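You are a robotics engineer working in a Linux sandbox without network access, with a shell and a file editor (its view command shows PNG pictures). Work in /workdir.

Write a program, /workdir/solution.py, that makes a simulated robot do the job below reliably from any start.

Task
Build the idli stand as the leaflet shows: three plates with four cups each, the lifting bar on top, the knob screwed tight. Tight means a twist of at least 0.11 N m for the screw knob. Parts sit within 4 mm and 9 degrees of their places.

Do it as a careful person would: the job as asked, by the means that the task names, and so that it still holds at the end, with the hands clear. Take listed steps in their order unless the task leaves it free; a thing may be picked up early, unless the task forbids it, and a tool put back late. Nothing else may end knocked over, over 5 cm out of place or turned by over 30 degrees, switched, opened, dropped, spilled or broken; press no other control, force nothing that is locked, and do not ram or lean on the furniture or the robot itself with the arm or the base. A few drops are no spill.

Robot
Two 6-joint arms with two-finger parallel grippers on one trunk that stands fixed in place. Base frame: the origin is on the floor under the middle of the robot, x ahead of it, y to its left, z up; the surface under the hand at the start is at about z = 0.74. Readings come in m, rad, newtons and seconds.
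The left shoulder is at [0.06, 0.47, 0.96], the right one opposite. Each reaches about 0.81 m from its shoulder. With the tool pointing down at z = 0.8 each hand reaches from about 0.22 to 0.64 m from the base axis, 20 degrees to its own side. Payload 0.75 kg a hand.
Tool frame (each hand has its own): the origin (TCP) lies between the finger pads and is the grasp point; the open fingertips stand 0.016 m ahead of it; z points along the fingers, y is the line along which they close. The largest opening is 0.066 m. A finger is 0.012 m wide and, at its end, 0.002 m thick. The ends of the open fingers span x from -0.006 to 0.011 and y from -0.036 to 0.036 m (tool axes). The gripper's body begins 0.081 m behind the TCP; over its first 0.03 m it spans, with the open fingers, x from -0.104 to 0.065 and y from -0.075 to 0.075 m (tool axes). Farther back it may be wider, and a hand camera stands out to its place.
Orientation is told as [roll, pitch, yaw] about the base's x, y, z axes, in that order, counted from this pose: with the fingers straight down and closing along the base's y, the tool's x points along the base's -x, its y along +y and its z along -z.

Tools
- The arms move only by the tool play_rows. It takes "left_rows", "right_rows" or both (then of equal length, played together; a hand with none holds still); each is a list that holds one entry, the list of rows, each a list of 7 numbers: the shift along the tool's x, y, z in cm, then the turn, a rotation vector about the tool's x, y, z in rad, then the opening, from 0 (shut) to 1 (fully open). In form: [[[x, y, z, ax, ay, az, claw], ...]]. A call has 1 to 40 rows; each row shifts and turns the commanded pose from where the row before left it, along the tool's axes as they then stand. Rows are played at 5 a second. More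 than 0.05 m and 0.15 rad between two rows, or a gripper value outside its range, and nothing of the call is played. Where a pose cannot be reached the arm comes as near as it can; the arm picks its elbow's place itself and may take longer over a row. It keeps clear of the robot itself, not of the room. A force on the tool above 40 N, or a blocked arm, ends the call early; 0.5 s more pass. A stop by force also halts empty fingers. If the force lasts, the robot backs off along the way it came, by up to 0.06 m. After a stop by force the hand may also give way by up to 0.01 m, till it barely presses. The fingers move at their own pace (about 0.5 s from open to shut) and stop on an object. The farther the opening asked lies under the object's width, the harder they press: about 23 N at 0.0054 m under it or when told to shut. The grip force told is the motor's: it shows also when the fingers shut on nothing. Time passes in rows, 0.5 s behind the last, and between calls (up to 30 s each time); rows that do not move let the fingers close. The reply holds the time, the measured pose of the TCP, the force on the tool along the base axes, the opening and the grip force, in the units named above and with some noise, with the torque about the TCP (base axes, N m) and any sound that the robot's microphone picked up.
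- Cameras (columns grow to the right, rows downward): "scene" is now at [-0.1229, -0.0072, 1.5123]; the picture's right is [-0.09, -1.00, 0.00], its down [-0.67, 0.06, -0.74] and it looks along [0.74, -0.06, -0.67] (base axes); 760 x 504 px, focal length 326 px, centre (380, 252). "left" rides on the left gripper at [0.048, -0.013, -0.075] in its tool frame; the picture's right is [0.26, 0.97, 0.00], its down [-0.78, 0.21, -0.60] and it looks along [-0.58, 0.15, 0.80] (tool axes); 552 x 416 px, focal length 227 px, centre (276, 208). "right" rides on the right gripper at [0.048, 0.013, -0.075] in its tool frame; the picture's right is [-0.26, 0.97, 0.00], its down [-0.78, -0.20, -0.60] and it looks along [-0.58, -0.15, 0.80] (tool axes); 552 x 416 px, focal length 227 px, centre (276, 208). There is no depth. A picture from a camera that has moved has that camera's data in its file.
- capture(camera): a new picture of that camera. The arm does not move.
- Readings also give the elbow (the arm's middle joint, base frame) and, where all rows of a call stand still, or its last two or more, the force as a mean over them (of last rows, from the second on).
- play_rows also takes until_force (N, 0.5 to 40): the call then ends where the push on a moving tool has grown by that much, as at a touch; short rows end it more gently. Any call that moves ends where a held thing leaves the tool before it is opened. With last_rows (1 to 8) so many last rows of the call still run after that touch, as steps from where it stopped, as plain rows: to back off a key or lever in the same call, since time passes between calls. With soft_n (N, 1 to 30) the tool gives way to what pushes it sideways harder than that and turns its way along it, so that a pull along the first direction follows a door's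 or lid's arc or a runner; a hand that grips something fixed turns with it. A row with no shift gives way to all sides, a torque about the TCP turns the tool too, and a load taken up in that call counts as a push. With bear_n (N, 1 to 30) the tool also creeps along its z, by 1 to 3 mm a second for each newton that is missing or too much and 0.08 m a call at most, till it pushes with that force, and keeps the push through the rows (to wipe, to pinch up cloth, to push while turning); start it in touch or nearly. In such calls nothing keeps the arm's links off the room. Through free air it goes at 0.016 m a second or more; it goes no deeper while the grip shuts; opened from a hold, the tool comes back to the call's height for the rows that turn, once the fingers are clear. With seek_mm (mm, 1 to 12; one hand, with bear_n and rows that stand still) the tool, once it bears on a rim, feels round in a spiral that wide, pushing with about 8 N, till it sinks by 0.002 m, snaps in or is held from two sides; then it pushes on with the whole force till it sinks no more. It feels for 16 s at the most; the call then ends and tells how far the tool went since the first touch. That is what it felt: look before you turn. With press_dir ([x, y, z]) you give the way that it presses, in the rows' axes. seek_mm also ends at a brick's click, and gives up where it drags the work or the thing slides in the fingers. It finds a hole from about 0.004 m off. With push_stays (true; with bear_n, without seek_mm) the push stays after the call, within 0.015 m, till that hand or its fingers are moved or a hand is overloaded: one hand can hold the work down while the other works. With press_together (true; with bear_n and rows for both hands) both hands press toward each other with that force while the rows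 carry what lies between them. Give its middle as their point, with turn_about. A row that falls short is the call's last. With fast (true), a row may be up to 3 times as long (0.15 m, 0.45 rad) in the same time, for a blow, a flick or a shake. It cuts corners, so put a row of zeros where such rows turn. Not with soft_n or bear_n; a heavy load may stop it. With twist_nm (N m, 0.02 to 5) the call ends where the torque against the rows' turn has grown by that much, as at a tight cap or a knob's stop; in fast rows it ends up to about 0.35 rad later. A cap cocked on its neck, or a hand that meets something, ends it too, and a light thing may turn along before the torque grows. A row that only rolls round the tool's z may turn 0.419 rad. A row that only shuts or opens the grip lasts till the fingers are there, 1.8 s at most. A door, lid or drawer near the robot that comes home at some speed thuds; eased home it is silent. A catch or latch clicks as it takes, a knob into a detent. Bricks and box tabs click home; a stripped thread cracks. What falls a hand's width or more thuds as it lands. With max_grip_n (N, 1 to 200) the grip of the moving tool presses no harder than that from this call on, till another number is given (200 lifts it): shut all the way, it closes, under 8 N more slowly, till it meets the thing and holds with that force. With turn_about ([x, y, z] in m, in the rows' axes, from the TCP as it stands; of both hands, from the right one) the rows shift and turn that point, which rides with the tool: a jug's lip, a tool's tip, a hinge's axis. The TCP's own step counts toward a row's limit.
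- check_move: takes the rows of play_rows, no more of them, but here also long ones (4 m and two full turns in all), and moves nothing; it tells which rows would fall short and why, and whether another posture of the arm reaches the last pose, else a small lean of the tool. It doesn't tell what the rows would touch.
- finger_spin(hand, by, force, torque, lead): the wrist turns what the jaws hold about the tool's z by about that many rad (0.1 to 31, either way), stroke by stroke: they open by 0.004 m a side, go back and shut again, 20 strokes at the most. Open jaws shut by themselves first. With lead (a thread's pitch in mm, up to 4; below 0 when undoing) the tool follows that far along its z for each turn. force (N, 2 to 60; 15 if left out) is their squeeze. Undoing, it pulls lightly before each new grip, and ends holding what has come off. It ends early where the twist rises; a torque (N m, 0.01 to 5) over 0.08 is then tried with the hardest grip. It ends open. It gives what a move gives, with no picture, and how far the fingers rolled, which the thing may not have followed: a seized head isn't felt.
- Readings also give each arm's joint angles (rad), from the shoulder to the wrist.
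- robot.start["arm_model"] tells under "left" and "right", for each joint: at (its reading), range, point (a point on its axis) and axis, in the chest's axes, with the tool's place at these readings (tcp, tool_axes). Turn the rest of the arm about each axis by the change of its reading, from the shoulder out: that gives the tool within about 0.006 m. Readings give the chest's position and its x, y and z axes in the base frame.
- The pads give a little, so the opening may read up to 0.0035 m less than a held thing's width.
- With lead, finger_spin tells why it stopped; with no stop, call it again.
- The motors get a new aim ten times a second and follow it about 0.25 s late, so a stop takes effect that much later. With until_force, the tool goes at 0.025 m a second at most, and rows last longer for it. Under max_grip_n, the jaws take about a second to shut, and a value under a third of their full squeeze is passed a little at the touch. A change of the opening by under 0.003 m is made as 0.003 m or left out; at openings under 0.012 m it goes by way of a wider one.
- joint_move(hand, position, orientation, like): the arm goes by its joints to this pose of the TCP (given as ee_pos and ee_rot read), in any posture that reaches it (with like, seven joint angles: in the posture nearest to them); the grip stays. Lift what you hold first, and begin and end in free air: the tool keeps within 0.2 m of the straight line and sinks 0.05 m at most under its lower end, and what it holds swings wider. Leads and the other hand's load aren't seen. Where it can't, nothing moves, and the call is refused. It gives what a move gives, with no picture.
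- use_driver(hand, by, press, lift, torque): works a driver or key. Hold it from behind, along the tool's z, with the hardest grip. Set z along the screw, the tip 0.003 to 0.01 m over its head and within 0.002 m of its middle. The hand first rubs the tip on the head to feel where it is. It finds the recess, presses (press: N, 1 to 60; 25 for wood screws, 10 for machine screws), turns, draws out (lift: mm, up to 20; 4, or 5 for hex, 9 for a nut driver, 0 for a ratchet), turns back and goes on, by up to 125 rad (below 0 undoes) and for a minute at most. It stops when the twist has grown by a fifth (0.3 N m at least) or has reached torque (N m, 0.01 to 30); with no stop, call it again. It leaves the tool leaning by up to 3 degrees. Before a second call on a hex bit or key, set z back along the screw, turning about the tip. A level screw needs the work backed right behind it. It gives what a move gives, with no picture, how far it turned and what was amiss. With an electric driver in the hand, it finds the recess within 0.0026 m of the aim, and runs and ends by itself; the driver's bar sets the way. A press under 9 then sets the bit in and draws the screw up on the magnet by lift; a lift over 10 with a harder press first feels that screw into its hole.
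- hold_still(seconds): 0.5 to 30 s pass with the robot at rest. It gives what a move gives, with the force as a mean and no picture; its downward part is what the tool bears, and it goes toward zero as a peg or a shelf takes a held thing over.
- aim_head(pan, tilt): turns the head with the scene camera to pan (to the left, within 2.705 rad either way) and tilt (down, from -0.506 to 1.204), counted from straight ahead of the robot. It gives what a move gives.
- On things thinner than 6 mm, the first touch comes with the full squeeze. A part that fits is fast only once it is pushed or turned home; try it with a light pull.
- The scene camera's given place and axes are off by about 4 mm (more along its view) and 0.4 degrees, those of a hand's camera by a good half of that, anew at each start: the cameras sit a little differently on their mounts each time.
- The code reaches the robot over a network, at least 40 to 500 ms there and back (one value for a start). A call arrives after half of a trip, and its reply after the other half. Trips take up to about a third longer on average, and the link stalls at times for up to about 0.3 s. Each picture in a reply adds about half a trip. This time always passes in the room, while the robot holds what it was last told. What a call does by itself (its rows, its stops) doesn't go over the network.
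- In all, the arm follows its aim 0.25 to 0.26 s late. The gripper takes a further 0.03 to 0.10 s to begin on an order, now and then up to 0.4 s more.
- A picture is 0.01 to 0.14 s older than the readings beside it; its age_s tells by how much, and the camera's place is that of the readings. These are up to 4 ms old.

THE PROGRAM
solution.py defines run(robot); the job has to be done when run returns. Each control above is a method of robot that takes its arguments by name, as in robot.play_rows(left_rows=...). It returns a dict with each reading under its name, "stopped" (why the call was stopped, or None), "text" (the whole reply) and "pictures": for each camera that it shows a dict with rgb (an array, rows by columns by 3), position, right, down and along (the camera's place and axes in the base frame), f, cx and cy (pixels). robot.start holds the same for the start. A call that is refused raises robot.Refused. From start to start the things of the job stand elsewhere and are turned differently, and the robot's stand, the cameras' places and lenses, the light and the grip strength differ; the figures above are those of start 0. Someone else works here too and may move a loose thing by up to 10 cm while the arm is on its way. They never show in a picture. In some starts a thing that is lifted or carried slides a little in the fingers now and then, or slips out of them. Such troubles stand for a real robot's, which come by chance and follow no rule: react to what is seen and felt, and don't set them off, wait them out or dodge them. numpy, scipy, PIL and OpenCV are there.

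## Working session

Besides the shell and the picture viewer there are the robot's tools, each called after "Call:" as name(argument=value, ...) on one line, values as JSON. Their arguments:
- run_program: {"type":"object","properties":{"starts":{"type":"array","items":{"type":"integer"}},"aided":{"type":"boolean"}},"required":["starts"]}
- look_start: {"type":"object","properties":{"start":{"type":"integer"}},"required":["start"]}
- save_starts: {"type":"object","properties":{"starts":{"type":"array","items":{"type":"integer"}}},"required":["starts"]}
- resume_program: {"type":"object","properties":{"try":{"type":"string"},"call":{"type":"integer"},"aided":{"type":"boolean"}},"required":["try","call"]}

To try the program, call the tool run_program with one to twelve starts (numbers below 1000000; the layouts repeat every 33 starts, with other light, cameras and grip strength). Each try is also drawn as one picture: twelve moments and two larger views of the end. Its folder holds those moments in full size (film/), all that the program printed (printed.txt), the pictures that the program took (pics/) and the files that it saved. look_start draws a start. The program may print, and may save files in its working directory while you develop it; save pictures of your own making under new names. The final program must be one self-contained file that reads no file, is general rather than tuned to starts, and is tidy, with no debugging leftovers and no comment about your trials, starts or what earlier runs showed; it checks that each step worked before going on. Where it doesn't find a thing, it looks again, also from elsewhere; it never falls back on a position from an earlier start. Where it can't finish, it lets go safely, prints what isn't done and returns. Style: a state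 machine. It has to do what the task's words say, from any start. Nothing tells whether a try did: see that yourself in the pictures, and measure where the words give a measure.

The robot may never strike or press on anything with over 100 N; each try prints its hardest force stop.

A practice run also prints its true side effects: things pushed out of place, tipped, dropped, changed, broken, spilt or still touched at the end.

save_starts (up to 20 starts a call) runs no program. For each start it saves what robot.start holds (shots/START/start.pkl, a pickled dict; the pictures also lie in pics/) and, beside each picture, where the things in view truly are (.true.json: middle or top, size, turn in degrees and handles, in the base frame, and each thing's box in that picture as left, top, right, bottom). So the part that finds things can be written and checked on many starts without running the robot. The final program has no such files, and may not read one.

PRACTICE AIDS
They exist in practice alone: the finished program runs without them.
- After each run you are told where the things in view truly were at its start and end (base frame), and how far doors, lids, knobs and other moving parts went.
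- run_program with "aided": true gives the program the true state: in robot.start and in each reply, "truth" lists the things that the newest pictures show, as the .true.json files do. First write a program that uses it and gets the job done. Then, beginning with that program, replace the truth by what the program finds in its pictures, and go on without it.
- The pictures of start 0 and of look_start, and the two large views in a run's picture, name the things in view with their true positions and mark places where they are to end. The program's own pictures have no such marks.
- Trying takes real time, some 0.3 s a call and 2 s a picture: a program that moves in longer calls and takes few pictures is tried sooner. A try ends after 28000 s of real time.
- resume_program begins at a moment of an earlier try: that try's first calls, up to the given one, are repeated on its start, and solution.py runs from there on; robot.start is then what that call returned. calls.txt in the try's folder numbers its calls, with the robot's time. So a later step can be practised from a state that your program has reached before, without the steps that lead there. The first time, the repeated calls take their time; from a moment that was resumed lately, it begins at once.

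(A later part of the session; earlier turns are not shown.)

View /workdir/tmp/m0.png

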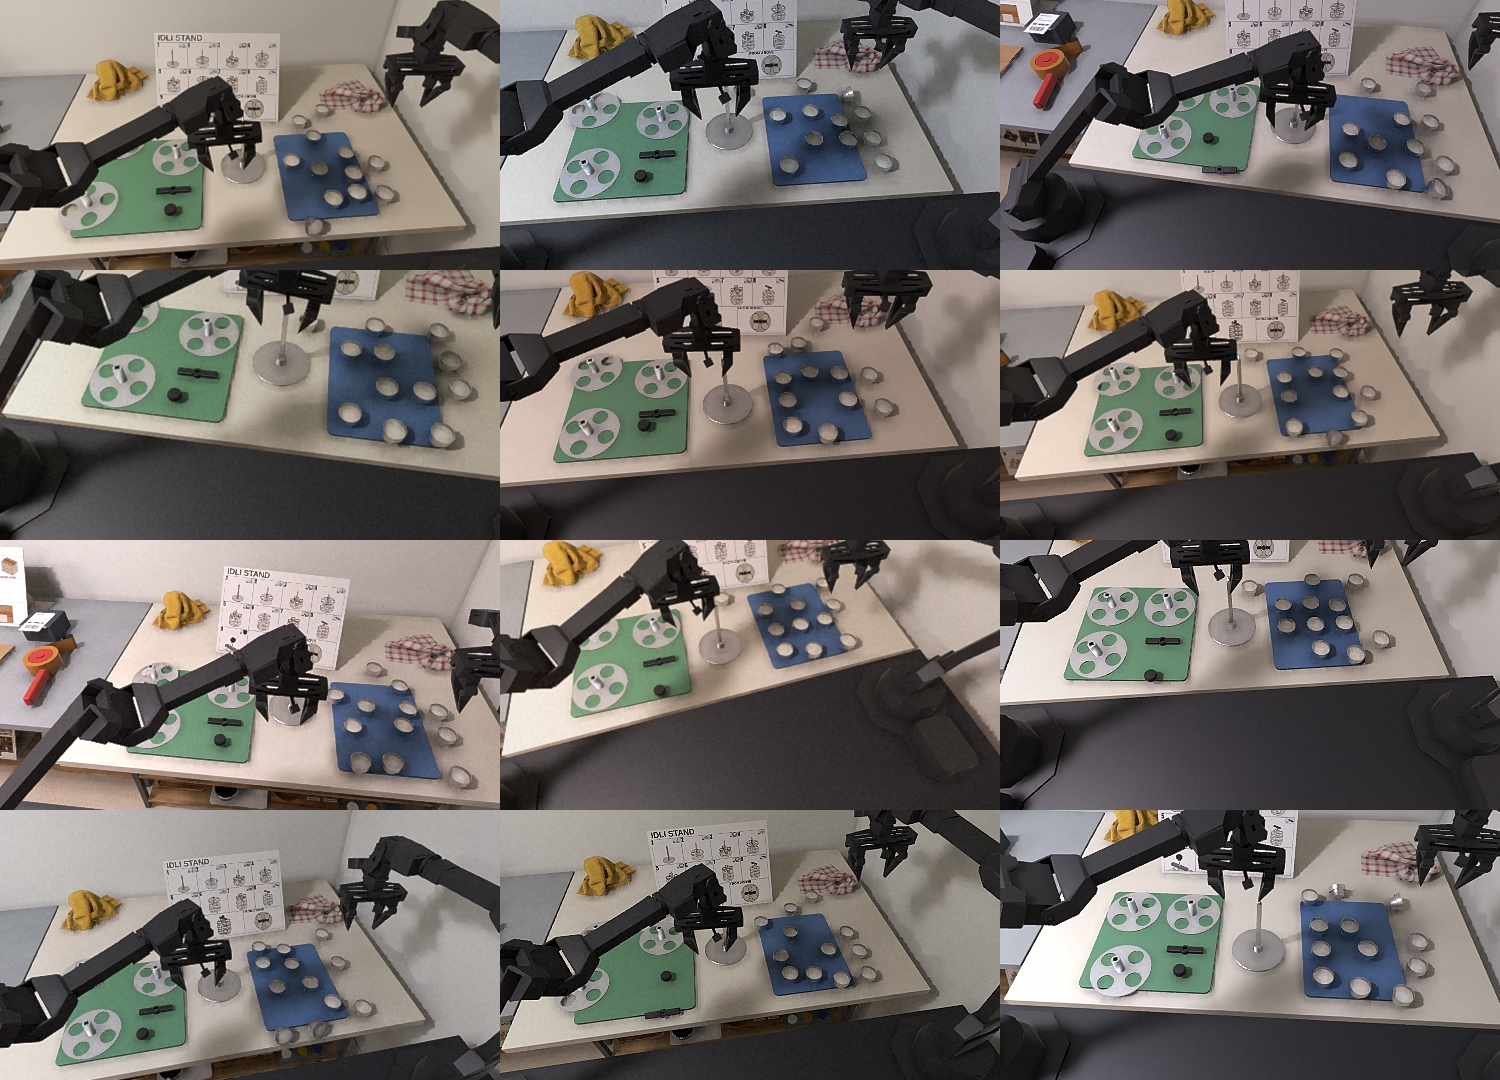

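View /workdir/tmp/l.png

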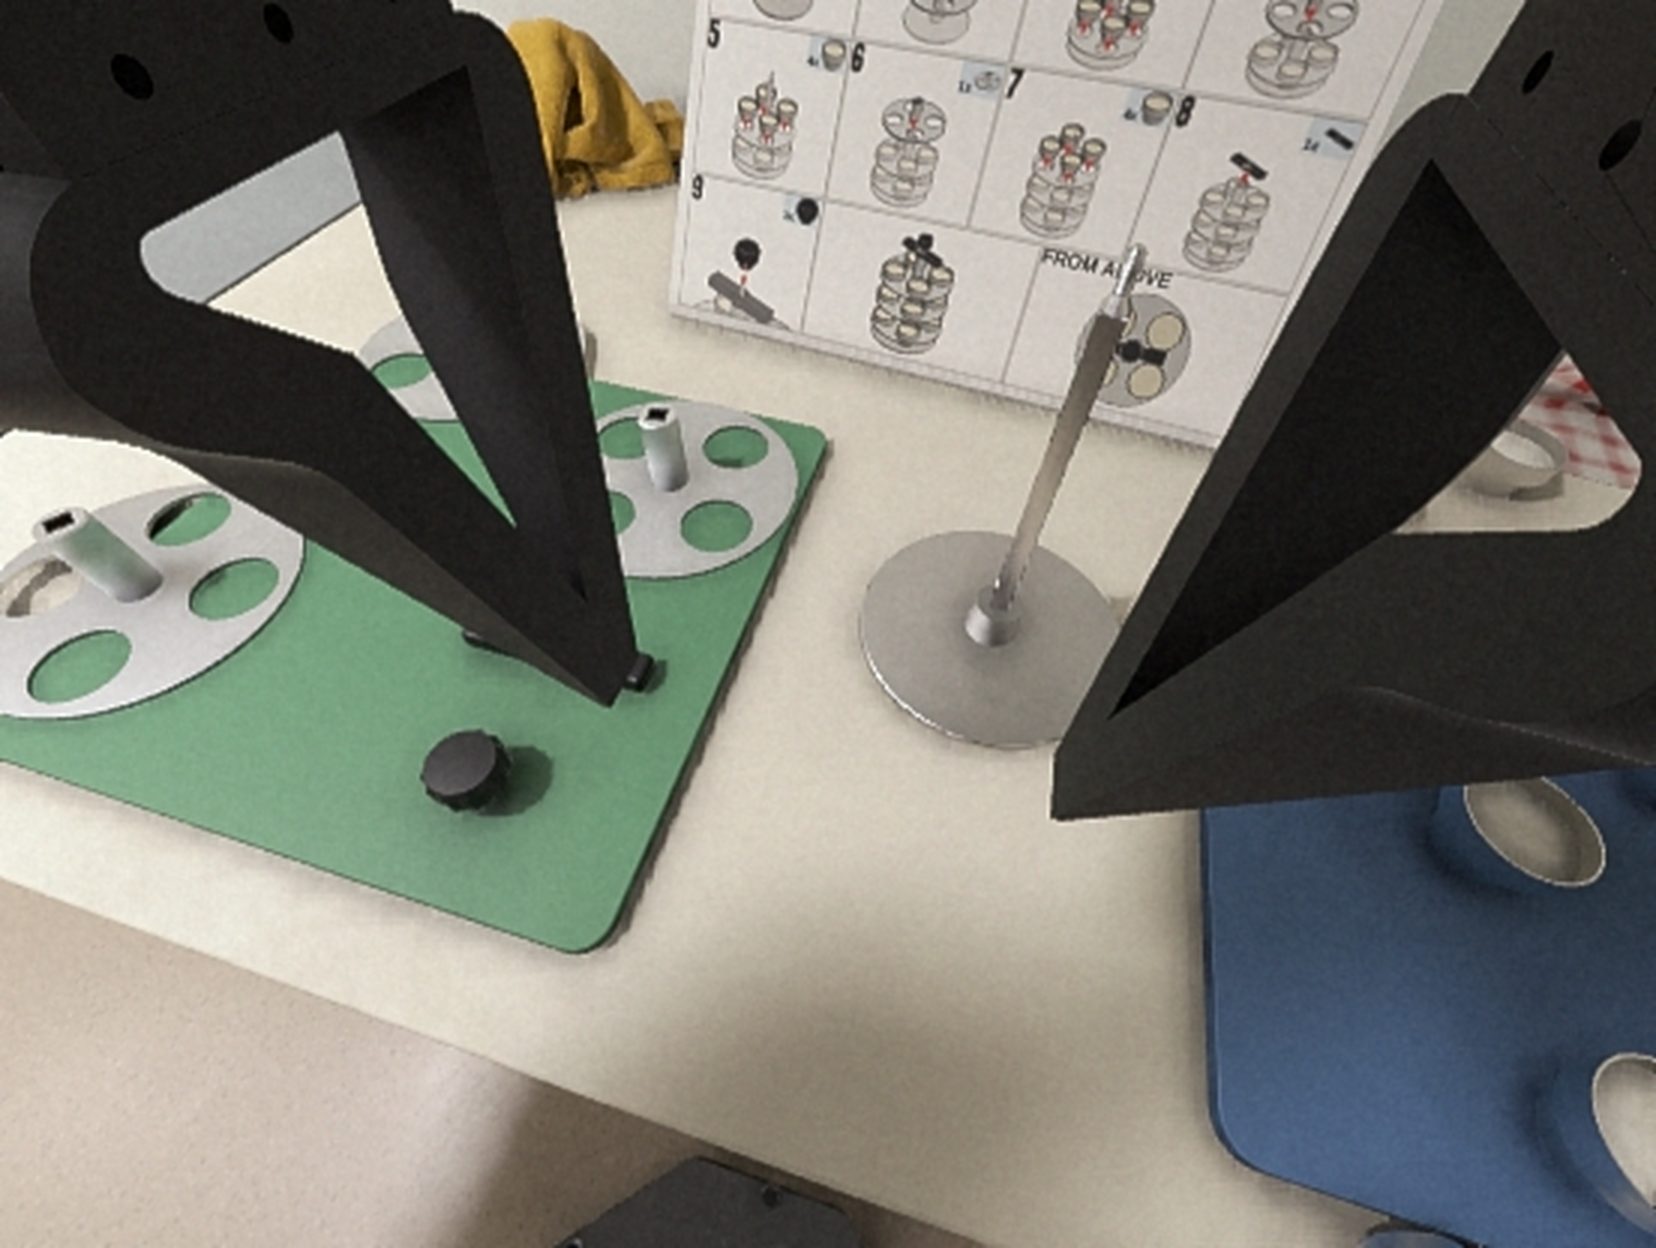

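```bash
cd /workdir; cat > tmp/stat.py <<'E'
import json,glob,pickle
for i in range(32):
    th={}
    for c in ['scene','left','right']:
        for t in json.load(open(f'shots/{i}/pics/000_{c}.true.json'))['things']:
            th[(t['name'],tuple(t['centre']))]=t
    s=pickle.load(open(f'shots/{i}/start.pkl','rb'))
    print('---',i, s['left_ee_pos'], s['right_ee_pos'], s['head pan, tilt'], s['pictures']['scene']['position'], s['pictures']['scene']['f'], s['pictures']['left']['f'],s['pictures']['right']['f'])
    cups=[t for t in th.values() if t['name']=='idli cup']
    print(' ncups',len(cups),'x',min(t['centre'][0] for t in cups),max(t['centre'][0] for t in cups),'y',min(t['centre'][1] for t in cups),max(t['centre'][1] for t in cups), 'tilted',[(t['centre'],t['tilt']) for t in cups if t['tilt']>0])
    for t in th.values():
        if t['name']!='idli cup': print('  ',t['name'],t['centre'],t['size'],t['yaw'],t['tilt'])
E
python3 tmp/stat.py
```

```text
--- 0 [0.3536, 0.0019, 0.9623] [0.4058, -0.4039, 1.0759] [-0.087, 0.737] [-0.1229 -0.0072  1.5123] 326.5 227.2 227.2
 ncups 12 x 0.303 0.749 y -0.447 -0.191 tilted [([0.303, -0.21, 0.761], 63)]
   idli stand [0.528, -0.048, 0.841] [0.14, 0.14, 0.202] 83.0 0
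   idli plate [0.651, 0.338, 0.774] [0.152, 0.152, 0.05] -86.0 0
   idli plate [0.573, 0.154, 0.774] [0.152, 0.152, 0.05] -79.0 0
   idli plate [0.415, 0.38, 0.774] [0.152, 0.152, 0.05] -119.0 0
--- 1 [0.2897, 0.0201, 1.0349] [0.4277, -0.3209, 1.0209] [-0.08, 0.869] [-0.1292 -0.0062  1.5015] 326.8 227.2 227.2
 ncups 12 x 0.317 0.629 y -0.403 -0.039 tilted [([0.574, -0.38, 0.761], 63)]
   idli stand [0.471, 0.005, 0.841] [0.14, 0.14, 0.202] -102.0 0
   idli plate [0.578, 0.417, 0.774] [0.152, 0.152, 0.05] -139.0 0
   idli plate [0.523, 0.204, 0.774] [0.152, 0.152, 0.05] -79.0 0
   idli plate [0.351, 0.376, 0.774] [0.152, 0.152, 0.05] -68.0 0
--- 2 [0.2876, -0.0327, 0.9604] [0.4163, -0.4173, 1.0695] [0.141, 0.915] [-0.1323  0.0106  1.4979] 308.8 227.2 227.2
 ncups 12 x 0.284 0.648 y -0.459 -0.078 tilted [([0.284, -0.422, 0.76], 18)]
   idli stand [0.453, -0.045, 0.841] [0.14, 0.14, 0.202] -84.0 0
   idli plate [0.523, 0.326, 0.774] [0.152, 0.152, 0.05] -90.0 0
   idli plate [0.523, 0.154, 0.774] [0.152, 0.152, 0.05] -79.0 0
   idli plate [0.351, 0.326, 0.774] [0.152, 0.152, 0.05] -68.0 0
--- 3 [0.3535, 0.0185, 0.9983] [0.3594, -0.3575, 1.046] [0.14, 0.979] [-0.136   0.01    1.4932] 386.5 227.2 227.2
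 ncups 12 x 0.289 0.598 y -0.397 -0.045 tilted []
   idli stand [0.461, 0.012, 0.841] [0.14, 0.14, 0.202] -14.0 0
   idli plate [0.566, 0.428, 0.774] [0.152, 0.152, 0.05] 99.0 0
   idli plate [0.523, 0.204, 0.774] [0.152, 0.152, 0.05] -79.0 0
   idli plate [0.351, 0.376, 0.774] [0.152, 0.152, 0.05] -68.0 0
--- 4 [0.3502, 0.0513, 0.9629] [0.3636, -0.2988, 1.0614] [-0.079, 0.915] [-0.1317 -0.0059  1.498 ] 332.3 227.2 227.2
 ncups 12 x 0.28 0.706 y -0.407 -0.144 tilted []
   idli stand [0.417, 0.012, 0.841] [0.14, 0.14, 0.202] 171.0 0
   idli plate [0.567, 0.402, 0.774] [0.152, 0.152, 0.05] 99.0 0
   idli plate [0.523, 0.204, 0.774] [0.152, 0.152, 0.05] -79.0 0
   idli plate [0.351, 0.376, 0.774] [0.152, 0.152, 0.05] -68.0 0
--- 5 [0.3524, 0.0366, 0.9834] [0.3799, -0.4443, 1.0686] [-0.112, 0.874] [-0.1298 -0.0087  1.501 ] 299.9 227.2 227.2
 ncups 12 x 0.3 0.663 y -0.455 -0.103 tilted [([0.3, -0.298, 0.761], 63)]
   idli stand [0.475, -0.048, 0.841] [0.14, 0.14, 0.202] -159.0 0
   idli plate [0.608, 0.359, 0.774] [0.152, 0.152, 0.05] -93.0 0
   idli plate [0.573, 0.154, 0.774] [0.152, 0.152, 0.05] -79.0 0
   idli plate [0.401, 0.326, 0.774] [0.152, 0.152, 0.05] -68.0 0
--- 6 [0.3536, -0.006, 0.9621] [0.3116, -0.3362, 1.0816] [0.098, 0.71] [-0.122   0.0084  1.5144] 341.4 227.2 227.2
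 ncups 12 x 0.378 0.757 y -0.452 -0.161 tilted []
   idli stand [0.577, -0.035, 0.841] [0.14, 0.14, 0.202] 7.0 0
   idli plate [0.656, 0.416, 0.773] [0.152, 0.152, 0.05] 6.0 6
   idli plate [0.623, 0.154, 0.774] [0.152, 0.152, 0.05] -79.0 0
   idli plate [0.461, 0.354, 0.774] [0.152, 0.152, 0.05] 169.0 0
--- 7 [0.3539, -0.0065, 0.9605] [0.3228, -0.3987, 0.9905] [-0.288, 1.002] [-0.1396 -0.02    1.4916] 291.6 227.2 227.2
 ncups 12 x 0.294 0.59 y -0.5 -0.135 tilted []
   idli stand [0.409, -0.086, 0.841] [0.14, 0.14, 0.202] -81.0 0
   idli plate [0.575, 0.294, 0.774] [0.152, 0.152, 0.05] -178.0 0
   idli plate [0.526, 0.099, 0.774] [0.152, 0.152, 0.05] -81.0 0
   idli plate [0.361, 0.277, 0.774] [0.152, 0.152, 0.05] -70.0 0
--- 8 [0.3519, 0.0359, 0.9894] [0.3333, -0.3131, 1.0632] [-0.072, 1.026] [-0.1386 -0.0048  1.4899] 318.8 227.2 227.2
 ncups 12 x 0.294 0.571 y -0.407 -0.055 tilted []
   idli stand [0.432, 0.006, 0.841] [0.14, 0.14, 0.202] -92.0 0
   idli plate [0.529, 0.362, 0.774] [0.152, 0.152, 0.05] -95.0 0
   idli plate [0.515, 0.19, 0.774] [0.152, 0.152, 0.05] -84.0 0
   idli plate [0.358, 0.376, 0.774] [0.152, 0.152, 0.05] -73.0 0
--- 9 [0.354, 0.0048, 0.9621] [0.396, -0.3991, 1.0431] [-0.192, 0.705] [-0.1229 -0.0162  1.5148] 308.2 227.2 227.2
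 ncups 12 x 0.302 0.671 y -0.446 -0.193 tilted [([0.302, -0.193, 0.761], 63), ([0.303, -0.29, 0.761], 63)]
   idli stand [0.521, -0.046, 0.841] [0.14, 0.14, 0.202] 86.0 0
   idli plate [0.637, 0.381, 0.774] [0.152, 0.152, 0.05] 160.0 0
   idli plate [0.581, 0.147, 0.774] [0.152, 0.152, 0.05] -79.0 0
   idli plate [0.409, 0.319, 0.774] [0.152, 0.152, 0.05] -68.0 0
--- 10 [0.3539, 0.0046, 0.9619] [0.4279, -0.3948, 1.0818] [-0.155, 0.808] [-0.1235 -0.013   1.5027] 302.9 227.2 227.2
 ncups 12 x 0.337 0.731 y -0.456 -0.164 tilted []
   idli stand [0.532, -0.032, 0.841] [0.14, 0.14, 0.202] -89.0 0
   idli plate [0.645, 0.387, 0.774] [0.152, 0.152, 0.05] -68.0 0
   idli plate [0.607, 0.178, 0.774] [0.152, 0.152, 0.05] 77.0 0
   idli plate [0.437, 0.403, 0.774] [0.152, 0.152, 0.05] -84.0 0
--- 11 [0.3502, 0.054, 1.0168] [0.3913, -0.3373, 1.0346] [0.051, 0.899] [-0.1308  0.0039  1.4991] 346.0 227.2 227.2
 ncups 12 x 0.278 0.624 y -0.408 -0.129 tilted [([0.624, -0.216, 0.761], 63), ([0.588, -0.382, 0.761], 63)]
   idli stand [0.412, 0.013, 0.841] [0.14, 0.14, 0.202] -103.0 0
   idli plate [0.523, 0.376, 0.774] [0.152, 0.152, 0.05] -90.0 0
   idli plate [0.523, 0.204, 0.774] [0.152, 0.152, 0.05] -79.0 0
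   idli plate [0.325, 0.358, 0.774] [0.152, 0.152, 0.05] 100.0 0
--- 12 [0.3536, 0.0172, 0.9882] [0.4719, -0.3673, 0.9907] [-0.024, 0.794] [-0.1253 -0.002   1.5074] 304.3 227.2 227.2
 ncups 12 x 0.317 0.662 y -0.409 -0.148 tilted []
   idli stand [0.445, 0.013, 0.841] [0.14, 0.14, 0.202] -83.0 0
   idli plate [0.523, 0.376, 0.774] [0.152, 0.152, 0.05] -90.0 0
   idli plate [0.523, 0.204, 0.774] [0.152, 0.152, 0.05] -79.0 0
   idli plate [0.351, 0.376, 0.774] [0.152, 0.152, 0.05] -68.0 0
--- 13 [0.289, -0.0205, 0.9621] [0.2721, -0.3595, 1.0116] [0.073, 0.888] [-0.1302  0.0056  1.4999] 373.5 227.2 227.2
 ncups 12 x 0.344 0.709 y -0.457 -0.172 tilted [([0.662, -0.172, 0.761], 21), ([0.67, -0.388, 0.761], 63)]
   idli stand [0.464, -0.054, 0.841] [0.14, 0.14, 0.202] -95.0 0
   idli plate [0.627, 0.39, 0.774] [0.152, 0.152, 0.05] 19.0 0
   idli plate [0.573, 0.154, 0.774] [0.152, 0.152, 0.05] -79.0 0
   idli plate [0.369, 0.366, 0.774] [0.152, 0.152, 0.05] -82.0 0
--- 14 [0.3532, 0.0236, 0.9626] [0.2928, -0.3634, 1.0336] [0.164, 0.794] [-0.1262  0.0134  1.5072] 287.9 227.2 227.2
 ncups 12 x 0.309 0.624 y -0.456 -0.11 tilted [([0.613, -0.271, 0.76], 19)]
   idli stand [0.493, -0.038, 0.841] [0.14, 0.14, 0.202] 179.0 0
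   idli plate [0.534, 0.32, 0.774] [0.152, 0.152, 0.05] -94.0 0
   idli plate [0.522, 0.149, 0.774] [0.152, 0.152, 0.05] -83.0 0
   idli plate [0.364, 0.383, 0.774] [0.152, 0.152, 0.05] 89.0 0
--- 15 [0.2901, 0.0131, 1.0409] [0.3802, -0.3403, 0.9888] [0.028, 0.702] [-0.1212  0.0024  1.5152] 311.0 227.2 227.2
 ncups 12 x 0.39 0.724 y -0.409 -0.126 tilted []
   idli stand [0.495, 0.01, 0.841] [0.14, 0.14, 0.202] -88.0 0
   idli plate [0.635, 0.374, 0.774] [0.152, 0.152, 0.05] -89.0 0
   idli plate [0.637, 0.202, 0.774] [0.152, 0.152, 0.05] -78.0 0
   idli plate [0.467, 0.431, 0.774] [0.152, 0.152, 0.05] 90.0 0
--- 16 [0.3505, 0.0507, 0.9633] [0.4166, -0.3615, 1.044] [0.169, 0.876] [-0.1305  0.0131  1.5009] 318.5 227.2 227.2
 ncups 12 x 0.278 0.624 y -0.409 -0.039 tilted [([0.624, -0.229, 0.761], 63)]
   idli stand [0.434, 0.019, 0.841] [0.14, 0.14, 0.202] -7.0 0
   idli plate [0.514, 0.417, 0.774] [0.152, 0.152, 0.05] 25.0 0
   idli plate [0.523, 0.204, 0.774] [0.152, 0.152, 0.05] -79.0 0
   idli plate [0.317, 0.432, 0.774] [0.152, 0.152, 0.05] -178.0 0
--- 17 [0.3541, 0.0149, 0.9614] [0.3726, -0.3018, 1.0656] [0.014, 0.778] [-1.2450e-01  1.1000e-03  1.5088e+00] 382.4 227.2 227.2
 ncups 12 x 0.285 0.621 y -0.402 -0.13 tilted [([0.615, -0.13, 0.761], 63), ([0.597, -0.374, 0.76], 17)]
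   idli stand [0.432, 0.011, 0.841] [0.14, 0.14, 0.202] -105.0 0
   idli plate [0.599, 0.392, 0.774] [0.152, 0.152, 0.05] 6.0 0
   idli plate [0.527, 0.2, 0.774] [0.152, 0.152, 0.05] -80.0 0
   idli plate [0.36, 0.377, 0.774] [0.152, 0.152, 0.05] -69.0 0
--- 18 [0.2891, 0.0198, 1.0458] [0.3684, -0.2893, 1.0163] [0.113, 0.785] [-0.1253  0.0093  1.5082] 308.0 227.2 227.2
 ncups 12 x 0.373 0.69 y -0.402 -0.113 tilted [([0.373, -0.37, 0.76], 20)]
   idli stand [0.501, 0.008, 0.841] [0.14, 0.14, 0.202] -90.0 0
   idli plate [0.678, 0.436, 0.774] [0.152, 0.152, 0.05] -28.0 0
   idli plate [0.623, 0.204, 0.774] [0.152, 0.152, 0.05] -79.0 0
   idli plate [0.417, 0.44, 0.774] [0.152, 0.152, 0.05] -91.0 0
--- 19 [0.3454, 0.0797, 1.0323] [0.3348, -0.2512, 1.0697] [-0.037, 0.831] [-0.127  -0.003   1.5044] 389.1 227.2 227.2
 ncups 12 x 0.367 0.7 y -0.404 -0.049 tilted []
   idli stand [0.469, 0.016, 0.841] [0.14, 0.14, 0.202] -85.0 0
   idli plate [0.573, 0.376, 0.774] [0.152, 0.152, 0.05] -90.0 0
   idli plate [0.573, 0.204, 0.774] [0.152, 0.152, 0.05] -79.0 0
   idli plate [0.401, 0.376, 0.774] [0.152, 0.152, 0.05] -68.0 0
--- 20 [0.2884, 0.03, 1.039] [0.451, -0.3521, 1.0204] [0.113, 0.867] [-0.1295  0.0088  1.5015] 340.9 227.2 227.2
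 ncups 12 x 0.298 0.614 y -0.408 -0.148 tilted [([0.613, -0.156, 0.76], 20), ([0.614, -0.356, 0.76], 18)]
   idli stand [0.455, 0.006, 0.841] [0.14, 0.14, 0.202] -87.0 0
   idli plate [0.587, 0.398, 0.774] [0.152, 0.152, 0.05] 101.0 0
   idli plate [0.54, 0.194, 0.774] [0.152, 0.152, 0.05] -82.0 0
   idli plate [0.391, 0.42, 0.774] [0.152, 0.152, 0.05] -178.0 0
--- 21 [0.3537, 0.0225, 1.0083] [0.3486, -0.3187, 1.0924] [0.07, 0.815] [-0.1264  0.0057  1.5058] 300.1 227.2 227.2
 ncups 12 x 0.328 0.743 y -0.45 -0.142 tilted []
   idli stand [0.429, -0.046, 0.841] [0.14, 0.14, 0.202] 117.0 0
   idli plate [0.657, 0.354, 0.774] [0.152, 0.152, 0.05] 94.0 7
   idli plate [0.6, 0.149, 0.774] [0.152, 0.152, 0.05] -175.0 0
   idli plate [0.401, 0.326, 0.774] [0.152, 0.152, 0.05] -68.0 0
--- 22 [0.2891, -0.0193, 1.0018] [0.3564, -0.4133, 1.0467] [0.038, 1.025] [-0.1383  0.0026  1.4901] 369.2 227.2 227.2
 ncups 12 x 0.279 0.591 y -0.456 -0.073 tilted []
   idli stand [0.44, -0.048, 0.841] [0.14, 0.14, 0.202] -73.0 0
   idli plate [0.591, 0.386, 0.774] [0.152, 0.152, 0.05] -125.0 0
   idli plate [0.53, 0.154, 0.774] [0.152, 0.152, 0.05] -79.0 0
   idli plate [0.371, 0.398, 0.774] [0.152, 0.152, 0.05] -175.0 0
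--- 23 [0.2886, 0.0265, 1.0558] [0.4061, -0.3833, 1.0154] [-0.182, 0.949] [-0.1347 -0.0133  1.4954] 340.1 227.2 227.2
 ncups 12 x 0.392 0.681 y -0.455 -0.172 tilted []
   idli stand [0.485, -0.052, 0.841] [0.14, 0.14, 0.202] 6.0 0
   idli plate [0.623, 0.326, 0.774] [0.152, 0.152, 0.05] -90.0 0
   idli plate [0.623, 0.154, 0.774] [0.152, 0.152, 0.05] -79.0 0
   idli plate [0.451, 0.326, 0.774] [0.152, 0.152, 0.05] -68.0 0
--- 24 [0.3532, -0.0142, 0.962] [0.3547, -0.3064, 1.0654] [-0.131, 0.89] [-0.1309 -0.0101  1.4997] 331.6 227.2 227.2
 ncups 12 x 0.309 0.619 y -0.404 -0.061 tilted []
   idli stand [0.39, -0.004, 0.841] [0.14, 0.14, 0.202] -74.0 0
   idli plate [0.523, 0.376, 0.774] [0.152, 0.152, 0.05] -90.0 0
   idli plate [0.523, 0.204, 0.774] [0.152, 0.152, 0.05] -79.0 0
   idli plate [0.32, 0.355, 0.774] [0.152, 0.152, 0.05] -9.0 0
--- 25 [0.3515, 0.0422, 0.962] [0.3886, -0.3816, 1.0176] [0.166, 0.815] [-0.1271  0.0134  1.5054] 340.8 227.2 227.2
 ncups 12 x 0.309 0.652 y -0.398 -0.088 tilted [([0.317, -0.38, 0.761], 63), ([0.586, -0.088, 0.76], 19)]
   idli stand [0.464, 0.009, 0.841] [0.14, 0.14, 0.202] -95.0 0
   idli plate [0.569, 0.424, 0.774] [0.152, 0.152, 0.05] 123.0 0
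   idli plate [0.552, 0.21, 0.774] [0.152, 0.152, 0.05] 9.0 0
   idli plate [0.313, 0.386, 0.774] [0.152, 0.152, 0.05] 99.0 0
--- 26 [0.3531, 0.0277, 0.9614] [0.4501, -0.3016, 0.99] [0.087, 0.862] [-0.1289  0.0068  1.502 ] 303.9 227.2 227.2
 ncups 12 x 0.352 0.736 y -0.408 -0.109 tilted [([0.353, -0.217, 0.761], 63), ([0.352, -0.342, 0.761], 63)]
   idli stand [0.52, 0.017, 0.841] [0.14, 0.14, 0.202] -84.0 0
   idli plate [0.649, 0.375, 0.774] [0.152, 0.152, 0.05] -90.0 0
   idli plate [0.648, 0.203, 0.774] [0.152, 0.152, 0.05] -79.0 0
   idli plate [0.449, 0.426, 0.774] [0.152, 0.152, 0.05] -22.0 0
--- 27 [0.3519, 0.0424, 1.0206] [0.383, -0.2628, 1.0783] [-0.007, 0.902] [-1.3030e-01 -5.0000e-04  1.4982e+00] 354.2 227.2 227.2
 ncups 12 x 0.357 0.723 y -0.405 -0.12 tilted [([0.357, -0.176, 0.761], 63), ([0.723, -0.216, 0.761], 63)]
   idli stand [0.566, 0.001, 0.841] [0.14, 0.14, 0.202] -88.0 0
   idli plate [0.613, 0.374, 0.774] [0.152, 0.152, 0.05] -90.0 0
   idli plate [0.613, 0.202, 0.774] [0.152, 0.152, 0.05] -79.0 0
   idli plate [0.405, 0.444, 0.774] [0.152, 0.152, 0.05] 98.0 0
--- 28 [0.3496, 0.0527, 0.9626] [0.3994, -0.3006, 0.9976] [-0.033, 0.803] [-0.1256 -0.0027  1.5067] 367.9 227.2 227.2
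 ncups 12 x 0.292 0.589 y -0.41 -0.09 tilted [([0.589, -0.09, 0.761], 21)]
   idli stand [0.439, 0.03, 0.841] [0.14, 0.14, 0.202] -88.0 0
   idli plate [0.546, 0.46, 0.774] [0.152, 0.152, 0.05] 77.0 7
   idli plate [0.506, 0.21, 0.774] [0.152, 0.152, 0.05] 7.0 0
   idli plate [0.342, 0.415, 0.774] [0.152, 0.152, 0.05] 177.0 0
--- 29 [0.2864, 0.0471, 1.0414] [0.3832, -0.3154, 1.0896] [0.133, 0.785] [-0.1255  0.0108  1.5082] 342.0 227.2 227.2
 ncups 12 x 0.333 0.698 y -0.408 -0.059 tilted []
   idli stand [0.43, -0.016, 0.841] [0.14, 0.14, 0.202] 178.0 0
   idli plate [0.583, 0.453, 0.774] [0.152, 0.152, 0.05] -7.0 0
   idli plate [0.573, 0.204, 0.774] [0.152, 0.152, 0.05] -79.0 0
   idli plate [0.365, 0.433, 0.774] [0.152, 0.152, 0.05] -91.0 0
--- 30 [0.3466, 0.0703, 0.9977] [0.3429, -0.2401, 1.0807] [0.175, 1.033] [-0.1398  0.0118  1.4894] 351.3 227.2 227.2
 ncups 12 x 0.317 0.622 y -0.409 -0.045 tilted []
   idli stand [0.401, 0.004, 0.841] [0.14, 0.14, 0.202] 71.0 0
   idli plate [0.568, 0.462, 0.773] [0.152, 0.152, 0.05] -173.0 7
   idli plate [0.523, 0.204, 0.774] [0.152, 0.152, 0.05] -79.0 0
   idli plate [0.351, 0.376, 0.774] [0.152, 0.152, 0.05] -68.0 0
--- 31 [0.3498, 0.0538, 0.9619] [0.3395, -0.3221, 1.0231] [-0.105, 1.033] [-0.1392 -0.0071  1.4895] 326.2 227.2 227.2
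 ncups 12 x 0.295 0.633 y -0.405 -0.06 tilted []
   idli stand [0.456, -0.002, 0.841] [0.14, 0.14, 0.202] -97.0 0
   idli plate [0.523, 0.377, 0.774] [0.152, 0.152, 0.05] -91.0 0
   idli plate [0.521, 0.205, 0.774] [0.152, 0.152, 0.05] -80.0 0
   idli plate [0.346, 0.409, 0.774] [0.152, 0.152, 0.05] 84.0 0
```

Call:
look_start(start=11)

```text
clock: 0.0
left_ee_pos: [0.3502, 0.054, 1.0168]
left_ee_rot: [0.012, 0.009, 0.0]
left_ft_force: [0.3, -0.2, -0.3]
left_wrist_torque: [-0.01, -0.02, -0.01]
left_finger_gap: 0.066
left_grip_force: 0.0
left_joint angles: [0.962, 0.572, 0.0, 0.876, 0.002, 1.709, 0.96]
left_elbow: [0.182, 0.296, 1.1801]
right_ee_pos: [0.3913, -0.3373, 1.0346]
right_ee_rot: [-0.003, 0.009, 0.002]
right_ft_force: [-0.4, 0.3, 0.2]
right_wrist_torque: [-0.01, -0.01, 0.01]
right_finger_gap: 0.066
right_grip_force: 0.0
right_joint angles: [0.38, 0.002, 0.0, 1.655, 0.0, 1.496, 0.379]
right_elbow: [0.1161, -0.448, 1.2598]
chest position: [-0.0, -0.0002, 0.96]
chest axes: [[1.0, 0.0, 0.0], [0.0, 1.0, 0.0], [0.0, 0.0, 1.0]]
head pan, tilt: [0.051, 0.899]
pictures: runs/003_start11/pics/000_scene.png, runs/003_start11/pics/000_right.png, runs/003_start11/pics/000_left.png
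```

View /workdir/runs/003_start11/pics/000_scene.png

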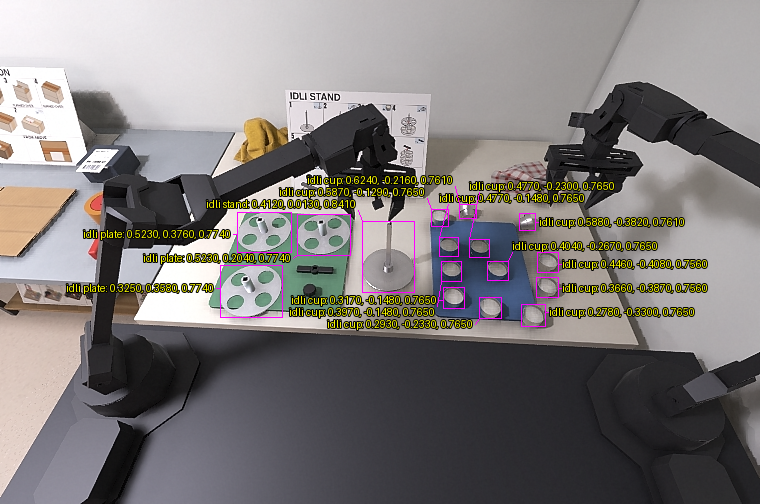

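```bash
cd /workdir; python3 -c "
from PIL import Image
W=Image.new('RGB',(1656,1248))
for k,i in enumerate([1,5,9,11,13,17,25,26,27]):
    W.paste(Image.open(f'shots/{i}/pics/000_right.png').rotate(180),((k%3)*552,(k//3)*416))
W.save('tmp/r.png')
"
```

```text
(no output)
```

View /workdir/tmp/r.png

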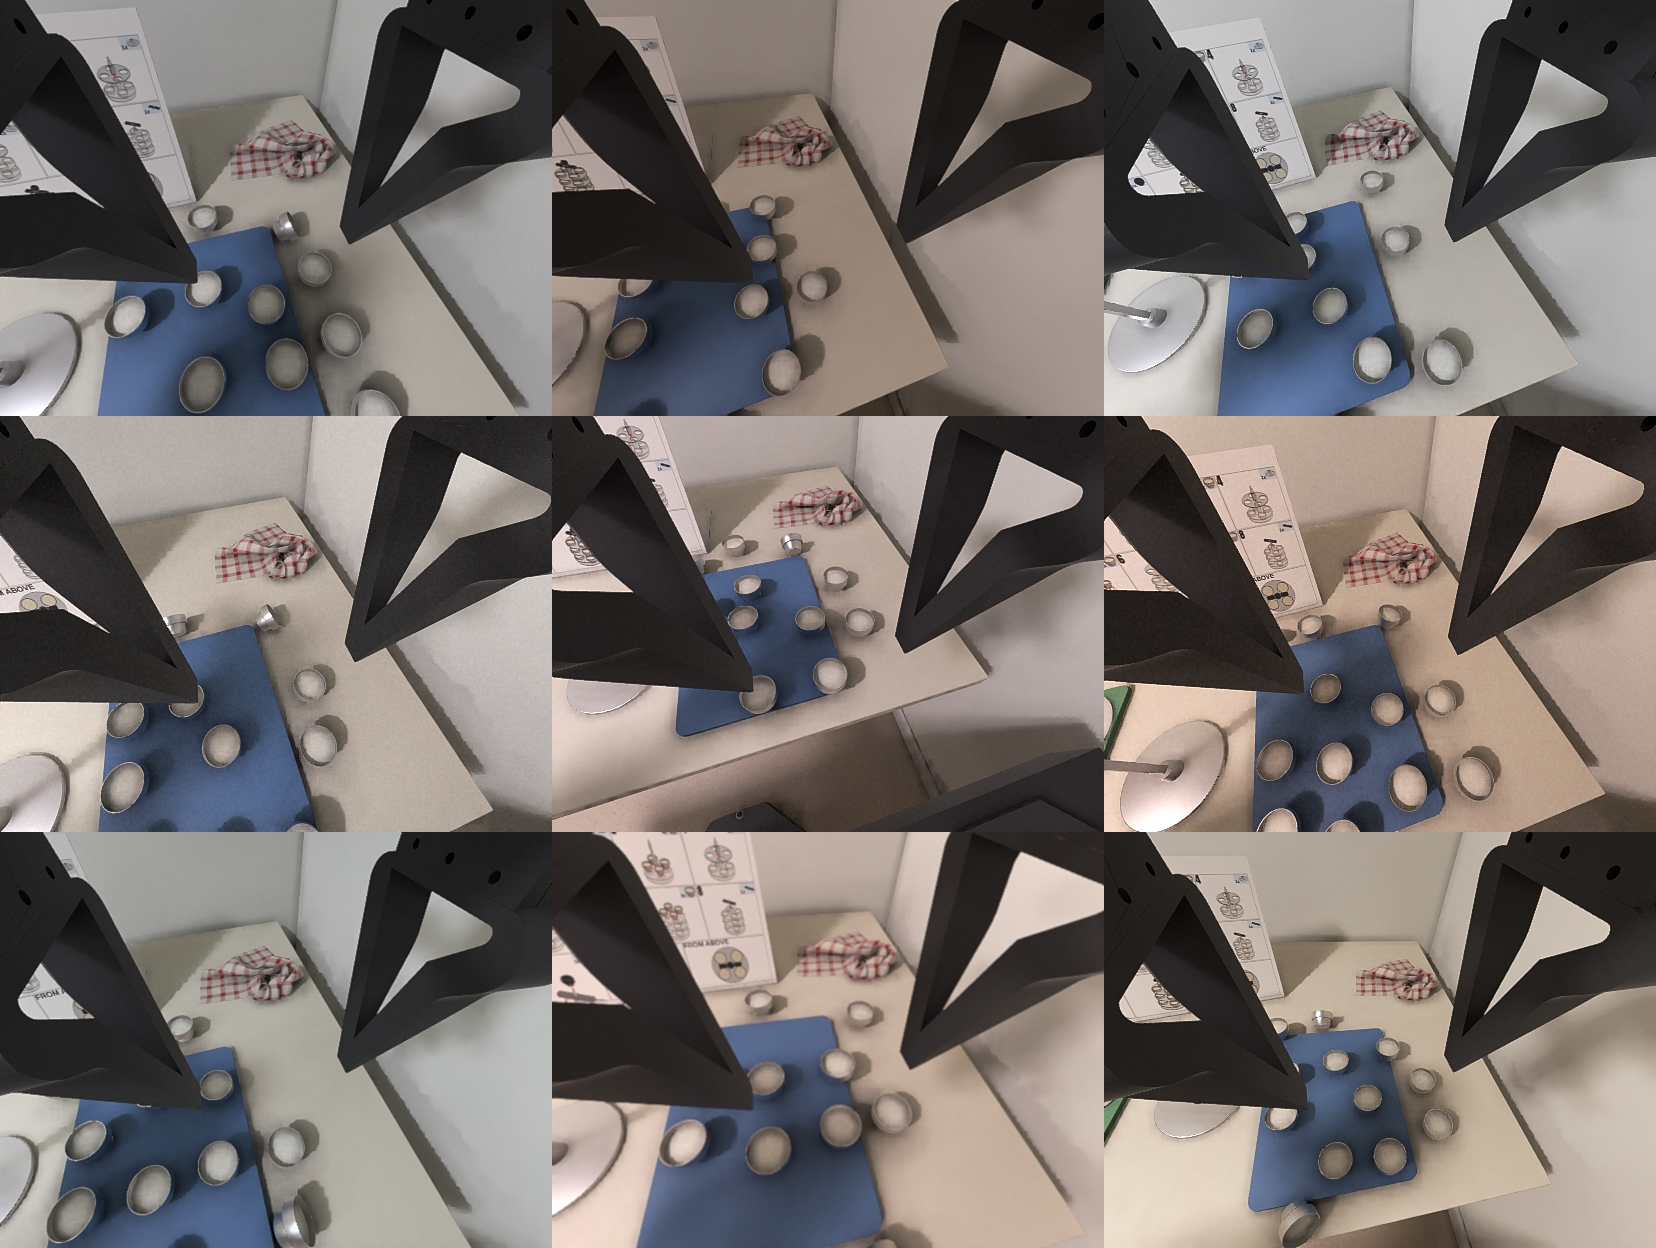

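```bash
cd /workdir; cat > tmp/kin0.py <<'E'
import pickle,numpy as np
from scipy.spatial.transform import Rotation as Rot
np.set_printoptions(precision=4,suppress=True)
for st in [0,1,7,19]:
  s=pickle.load(open(f'shots/{st}/start.pkl','rb'))
  for h in ['left','right']:
    m=s['arm_model'][h]
    P=np.array(m['point']);A=np.array(m['axis']);tcp=np.array(m['tcp']);T=np.array(m['tool_axes']).T
    for i in range(7):
        if not A[i].any(): continue
        R=Rot.from_rotvec(-m['at'][i]*A[i]/np.linalg.norm(A[i])).as_matrix()
        for j in range(i+1,7):
            P[j]=P[i]+R@(P[j]-P[i]);A[j]=R@A[j]
        tcp=P[i]+R@(tcp-P[i]);T=R@T
    print(st,h);print(np.c_[P,A]);print(tcp);print(T)
E
python3 tmp/kin0.py
```

```text
0 left
[[ 0.06    0.47   -0.0481  0.      0.     -1.    ]
 [ 0.06    0.47    0.      0.      1.      0.    ]
 [ 0.06    0.47    0.      0.      0.      0.    ]
 [ 0.1196  0.47    0.3     0.      1.     -0.    ]
 [ 0.1196  0.47    0.5     0.     -0.     -1.    ]
 [ 0.1195  0.47    0.6    -0.0001  1.      0.    ]
 [ 0.1195  0.47    0.7047 -0.      0.     -1.    ]]
[0.1195 0.47   0.7997]
[[ 1.      0.0009 -0.0008]
 [-0.0008  1.     -0.    ]
 [ 0.0007  0.      1.    ]]
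0 right
[[ 0.06   -0.47   -0.048   0.      0.      1.    ]
 [ 0.06   -0.47    0.      0.      1.      0.    ]
 [ 0.06   -0.47    0.      0.      0.      0.    ]
 [ 0.1196 -0.47    0.3     0.      1.      0.    ]
 [ 0.1196 -0.47    0.4999 -0.      0.      1.    ]
 [ 0.1196 -0.47    0.5999  0.0001  0.9999  0.    ]
 [ 0.1196 -0.47    0.7046  0.      0.0001  1.    ]]
[ 0.1194 -0.47    0.7996]
[[ 1.     -0.0006 -0.0008]
 [ 0.0006  1.      0.0001]
 [ 0.0008 -0.0001  1.    ]]
1 left
[[ 0.06    0.47   -0.0481  0.      0.     -1.    ]
 [ 0.06    0.47    0.      0.      1.      0.    ]
 [ 0.06    0.47    0.      0.      0.      0.    ]
 [ 0.1196  0.47    0.3     0.      1.     -0.    ]
 [ 0.1196  0.47    0.5     0.     -0.     -1.    ]
 [ 0.1195  0.47    0.6     0.0001  1.     -0.    ]
 [ 0.1196  0.47    0.7048  0.     -0.0001 -1.    ]]
[0.1195 0.47   0.7998]
[[ 1.      0.0008 -0.0008]
 [-0.0008  1.      0.0001]
 [ 0.0008 -0.0001  1.    ]]
1 right
[[ 0.06   -0.47   -0.048   0.      0.      1.    ]
 [ 0.06   -0.47   -0.     -0.0001  1.      0.    ]
 [ 0.06   -0.47   -0.      0.      0.      0.    ]
 [ 0.1195 -0.47    0.3    -0.0001  1.      0.    ]
 [ 0.1195 -0.47    0.5     0.     -0.      1.    ]
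 [ 0.1195 -0.47    0.6    -0.0001  1.     -0.    ]
 [ 0.1195 -0.4699  0.7048  0.0001  0.0001  1.    ]]
[ 0.1194 -0.47    0.7999]
[[ 1.     -0.001  -0.0007]
 [ 0.0009  1.      0.0001]
 [ 0.0008 -0.      1.    ]]
7 left
[[ 0.06    0.47   -0.0481  0.      0.     -1.    ]
 [ 0.06    0.47    0.     -0.0001  1.0001  0.    ]
 [ 0.06    0.47    0.      0.      0.      0.    ]
 [ 0.1196  0.47    0.3    -0.0001  1.0001  0.    ]
 [ 0.1196  0.47    0.4999  0.0001 -0.     -1.    ]
 [ 0.1196  0.47    0.6    -0.0001  1.      0.    ]
 [ 0.1195  0.47    0.7047 -0.     -0.     -1.    ]]
[0.1195 0.47   0.7997]
[[ 1.      0.0007 -0.0008]
 [-0.0008  1.      0.    ]
 [ 0.0007 -0.      1.    ]]
7 right
[[ 0.06   -0.47   -0.048   0.      0.      1.    ]
 [ 0.06   -0.47    0.     -0.      1.      0.    ]
 [ 0.06   -0.47    0.      0.      0.      0.    ]
 [ 0.1195 -0.47    0.3    -0.      1.     -0.    ]
 [ 0.1195 -0.47    0.5    -0.      0.      1.    ]
 [ 0.1195 -0.47    0.6    -0.0001  1.      0.0001]
 [ 0.1195 -0.47    0.7047 -0.0001 -0.0001  1.    ]]
[ 0.1194 -0.4701  0.7997]
[[ 1.     -0.0009 -0.0009]
 [ 0.0009  1.     -0.0001]
 [ 0.0009  0.0001  1.    ]]
19 left
[[ 0.06    0.47   -0.048   0.      0.     -1.    ]
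 [ 0.06    0.47    0.      0.0001  1.      0.    ]
 [ 0.06    0.47    0.      0.      0.      0.    ]
 [ 0.1195  0.47    0.3     0.0001  1.      0.    ]
 [ 0.1195  0.47    0.5     0.0001 -0.0001 -1.    ]
 [ 0.1195  0.47    0.6     0.      1.     -0.    ]
 [ 0.1194  0.4701  0.7048  0.0001 -0.0001 -1.    ]]
[0.1193 0.47   0.7998]
[[ 1.      0.0007 -0.0009]
 [-0.0008  1.      0.0001]
 [ 0.0009 -0.0001  1.    ]]
19 right
[[ 0.06   -0.47   -0.0481  0.      0.      1.    ]
 [ 0.06   -0.47   -0.     -0.      1.      0.    ]
 [ 0.06   -0.47   -0.      0.      0.      0.    ]
 [ 0.1196 -0.47    0.3    -0.      1.     -0.    ]
 [ 0.1196 -0.47    0.5001  0.      0.      1.    ]
 [ 0.1196 -0.47    0.6     0.      1.      0.    ]
 [ 0.1197 -0.47    0.7049 -0.     -0.      1.    ]]
[ 0.1196 -0.47    0.7999]
[[ 1.     -0.0008 -0.0007]
 [ 0.0008  1.     -0.    ]
 [ 0.0007  0.0001  1.    ]]
```

```bash
cd /workdir; mkdir -p dev; cat > dev/kin.py <<'E'
import numpy as np
from scipy.spatial.transform import Rotation as Rot
R0=np.diag([-1.,1,-1])
def rx(a): c,s=np.cos(a),np.sin(a); return np.array([[1,0,0],[0,c,-s],[0,s,c]])
def ry(a): c,s=np.cos(a),np.sin(a); return np.array([[c,0,s],[0,1,0],[-s,0,c]])
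def rz(a): c,s=np.cos(a),np.sin(a); return np.array([[c,-s,0],[s,c,0],[0,0,1]])
def from_rpy(r): return rz(r[2])@ry(r[1])@rx(r[0])@R0
def to_rpy(R): return Rot.from_matrix(R@R0).as_euler('xyz')
def rotvec(R): return Rot.from_matrix(R).as_rotvec()
def expm(v): return Rot.from_rotvec(v).as_matrix()
def unit(v): v=np.asarray(v,float); return v/np.linalg.norm(v)
SH={'left':np.array([.06,.47,.96]),'right':np.array([.06,-.47,.96])}
SG={'left':-1,'right':1}
LO=np.array([-3.054,-1.815,.035,-3.054,-1.8326,-3.054]);HI=np.array([3.054,1.2217,3.1067,3.054,2.199,3.054])
EX=.05955
def q6(q): q=np.asarray(q,float); return np.delete(q,2)
def q7(q): return [float(x) for x in np.insert(q,2,0.)]
def fk(h,q,full=False):
    s=SG[h];R=rz(s*q[0])@ry(q[1]);e=SH[h]+R@[EX,0,.3]
    R=R@ry(q[2]);w=e+R@[0,0,.3];R=R@rz(s*q[3])@ry(q[4])@rz(s*q[5]);p=w+R[:,2]*.2
    return (p,R,e,w) if full else (p,R)
def ik(h,p,R):
    s=SG[h];w=np.asarray(p)-.2*R[:,2]-SH[h];L1=np.hypot(EX,.3);d=np.linalg.norm(w)
    c=(d*d-L1*L1-.09)/(2*L1*.3)
    if abs(c)>1: return []
    b=np.arccos(c);o=np.arctan2(EX,.3);a=np.arctan2(w[1],w[0])
    q2=np.arctan2(np.hypot(w[0],w[1]),w[2])-np.arctan2(.3*np.sin(b),L1+.3*np.cos(b))-o;q3=b+o
    M=(rz(a)@ry(q2+q3)).T@R;out=[]
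    for sg in (1,-1):
        q5=sg*np.arccos(np.clip(M[2,2],-1,1));q4=np.arctan2(sg*M[1,2],sg*M[0,2]);q6_=np.arctan2(sg*M[2,1],-sg*M[2,0])
        q=np.array([s*a,q2,q3,s*q4,q5,s*q6_])
        if (q>=LO).all() and (q<=HI).all(): out.append(q)
    return sorted(out,key=lambda q:abs(q[3]))
def tool(az,lean,roll=0.):
    """fingers lean from straight down toward heading az; roll about own z"""
    return rz(az)@ry(-lean)@R0@rz(roll)
CAM={'left':(np.array([.048,-.013,-.075]),np.array([[.26,.97,0],[-.78,.21,-.6],[-.58,.15,.8]]).T),
     'right':(np.array([.048,.013,-.075]),np.array([[-.26,.97,0],[-.78,-.2,-.6],[-.58,-.15,.8]]).T)}
E
cat > solution.py <<'E'
import sys,os,pickle,time
sys.path.insert(0,'/workdir/dev')
import numpy as np
from kin import *
def run(robot):
    print(os.getcwd(),os.listdir('.'))
    print({k:v for k,v in robot.start.items() if k not in('pictures','arm_model','text')})
    log=[]
    def jm(h,p,R):
        q=ik(h,p,R)
        try:
            r=robot.joint_move(hand=h,position=[float(x) for x in p],orientation=[float(x) for x in to_rpy(R)],like=q7(q[0]))
        except Exception as e:
            print('refused',p,e,q);return
        print('JM',h,np.round(p,4),np.round(to_rpy(R),3),np.round(q[0],3));print(r['text']);return r
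    def cap(c):
        r=robot.capture(camera=c);log.append(r);print('CAP',r['text'],list(r.keys()));return r
    def look(h,target,az,lean,dist):
        R=tool(az,lean);cp,cR=CAM[h];al=R@cR[:,2]
        p=np.array(target)-dist*al-R@cp
        if jm(h,p,R): cap(h)
    jm('left',[.3,.1,1.05],tool(0,0))
    jm('left',[.25,.55,1.05],tool(0.3,0))
    jm('right',[.25,-.55,1.05],tool(-0.3,0))
    cap('scene')
    r=robot.aim_head(pan=0.,tilt=.85);print(r['text'],r['pictures'].keys())
    cap('scene')
    jm('left',[.45,.15,1.05],tool(0,.5))
    jm('left',[.60,.07,1.0],tool(0,.9));cap('left')
    jm('left',[.65,.07,1.0],tool(0,.9));cap('left')
    jm('left',[.65,.07,.9],tool(0,.9));cap('left')
    jm('left',[.45,.15,1.05],tool(0,.5))
    pickle.dump(log,open('log.pkl','wb'))
E
```

```text
(no output)
```

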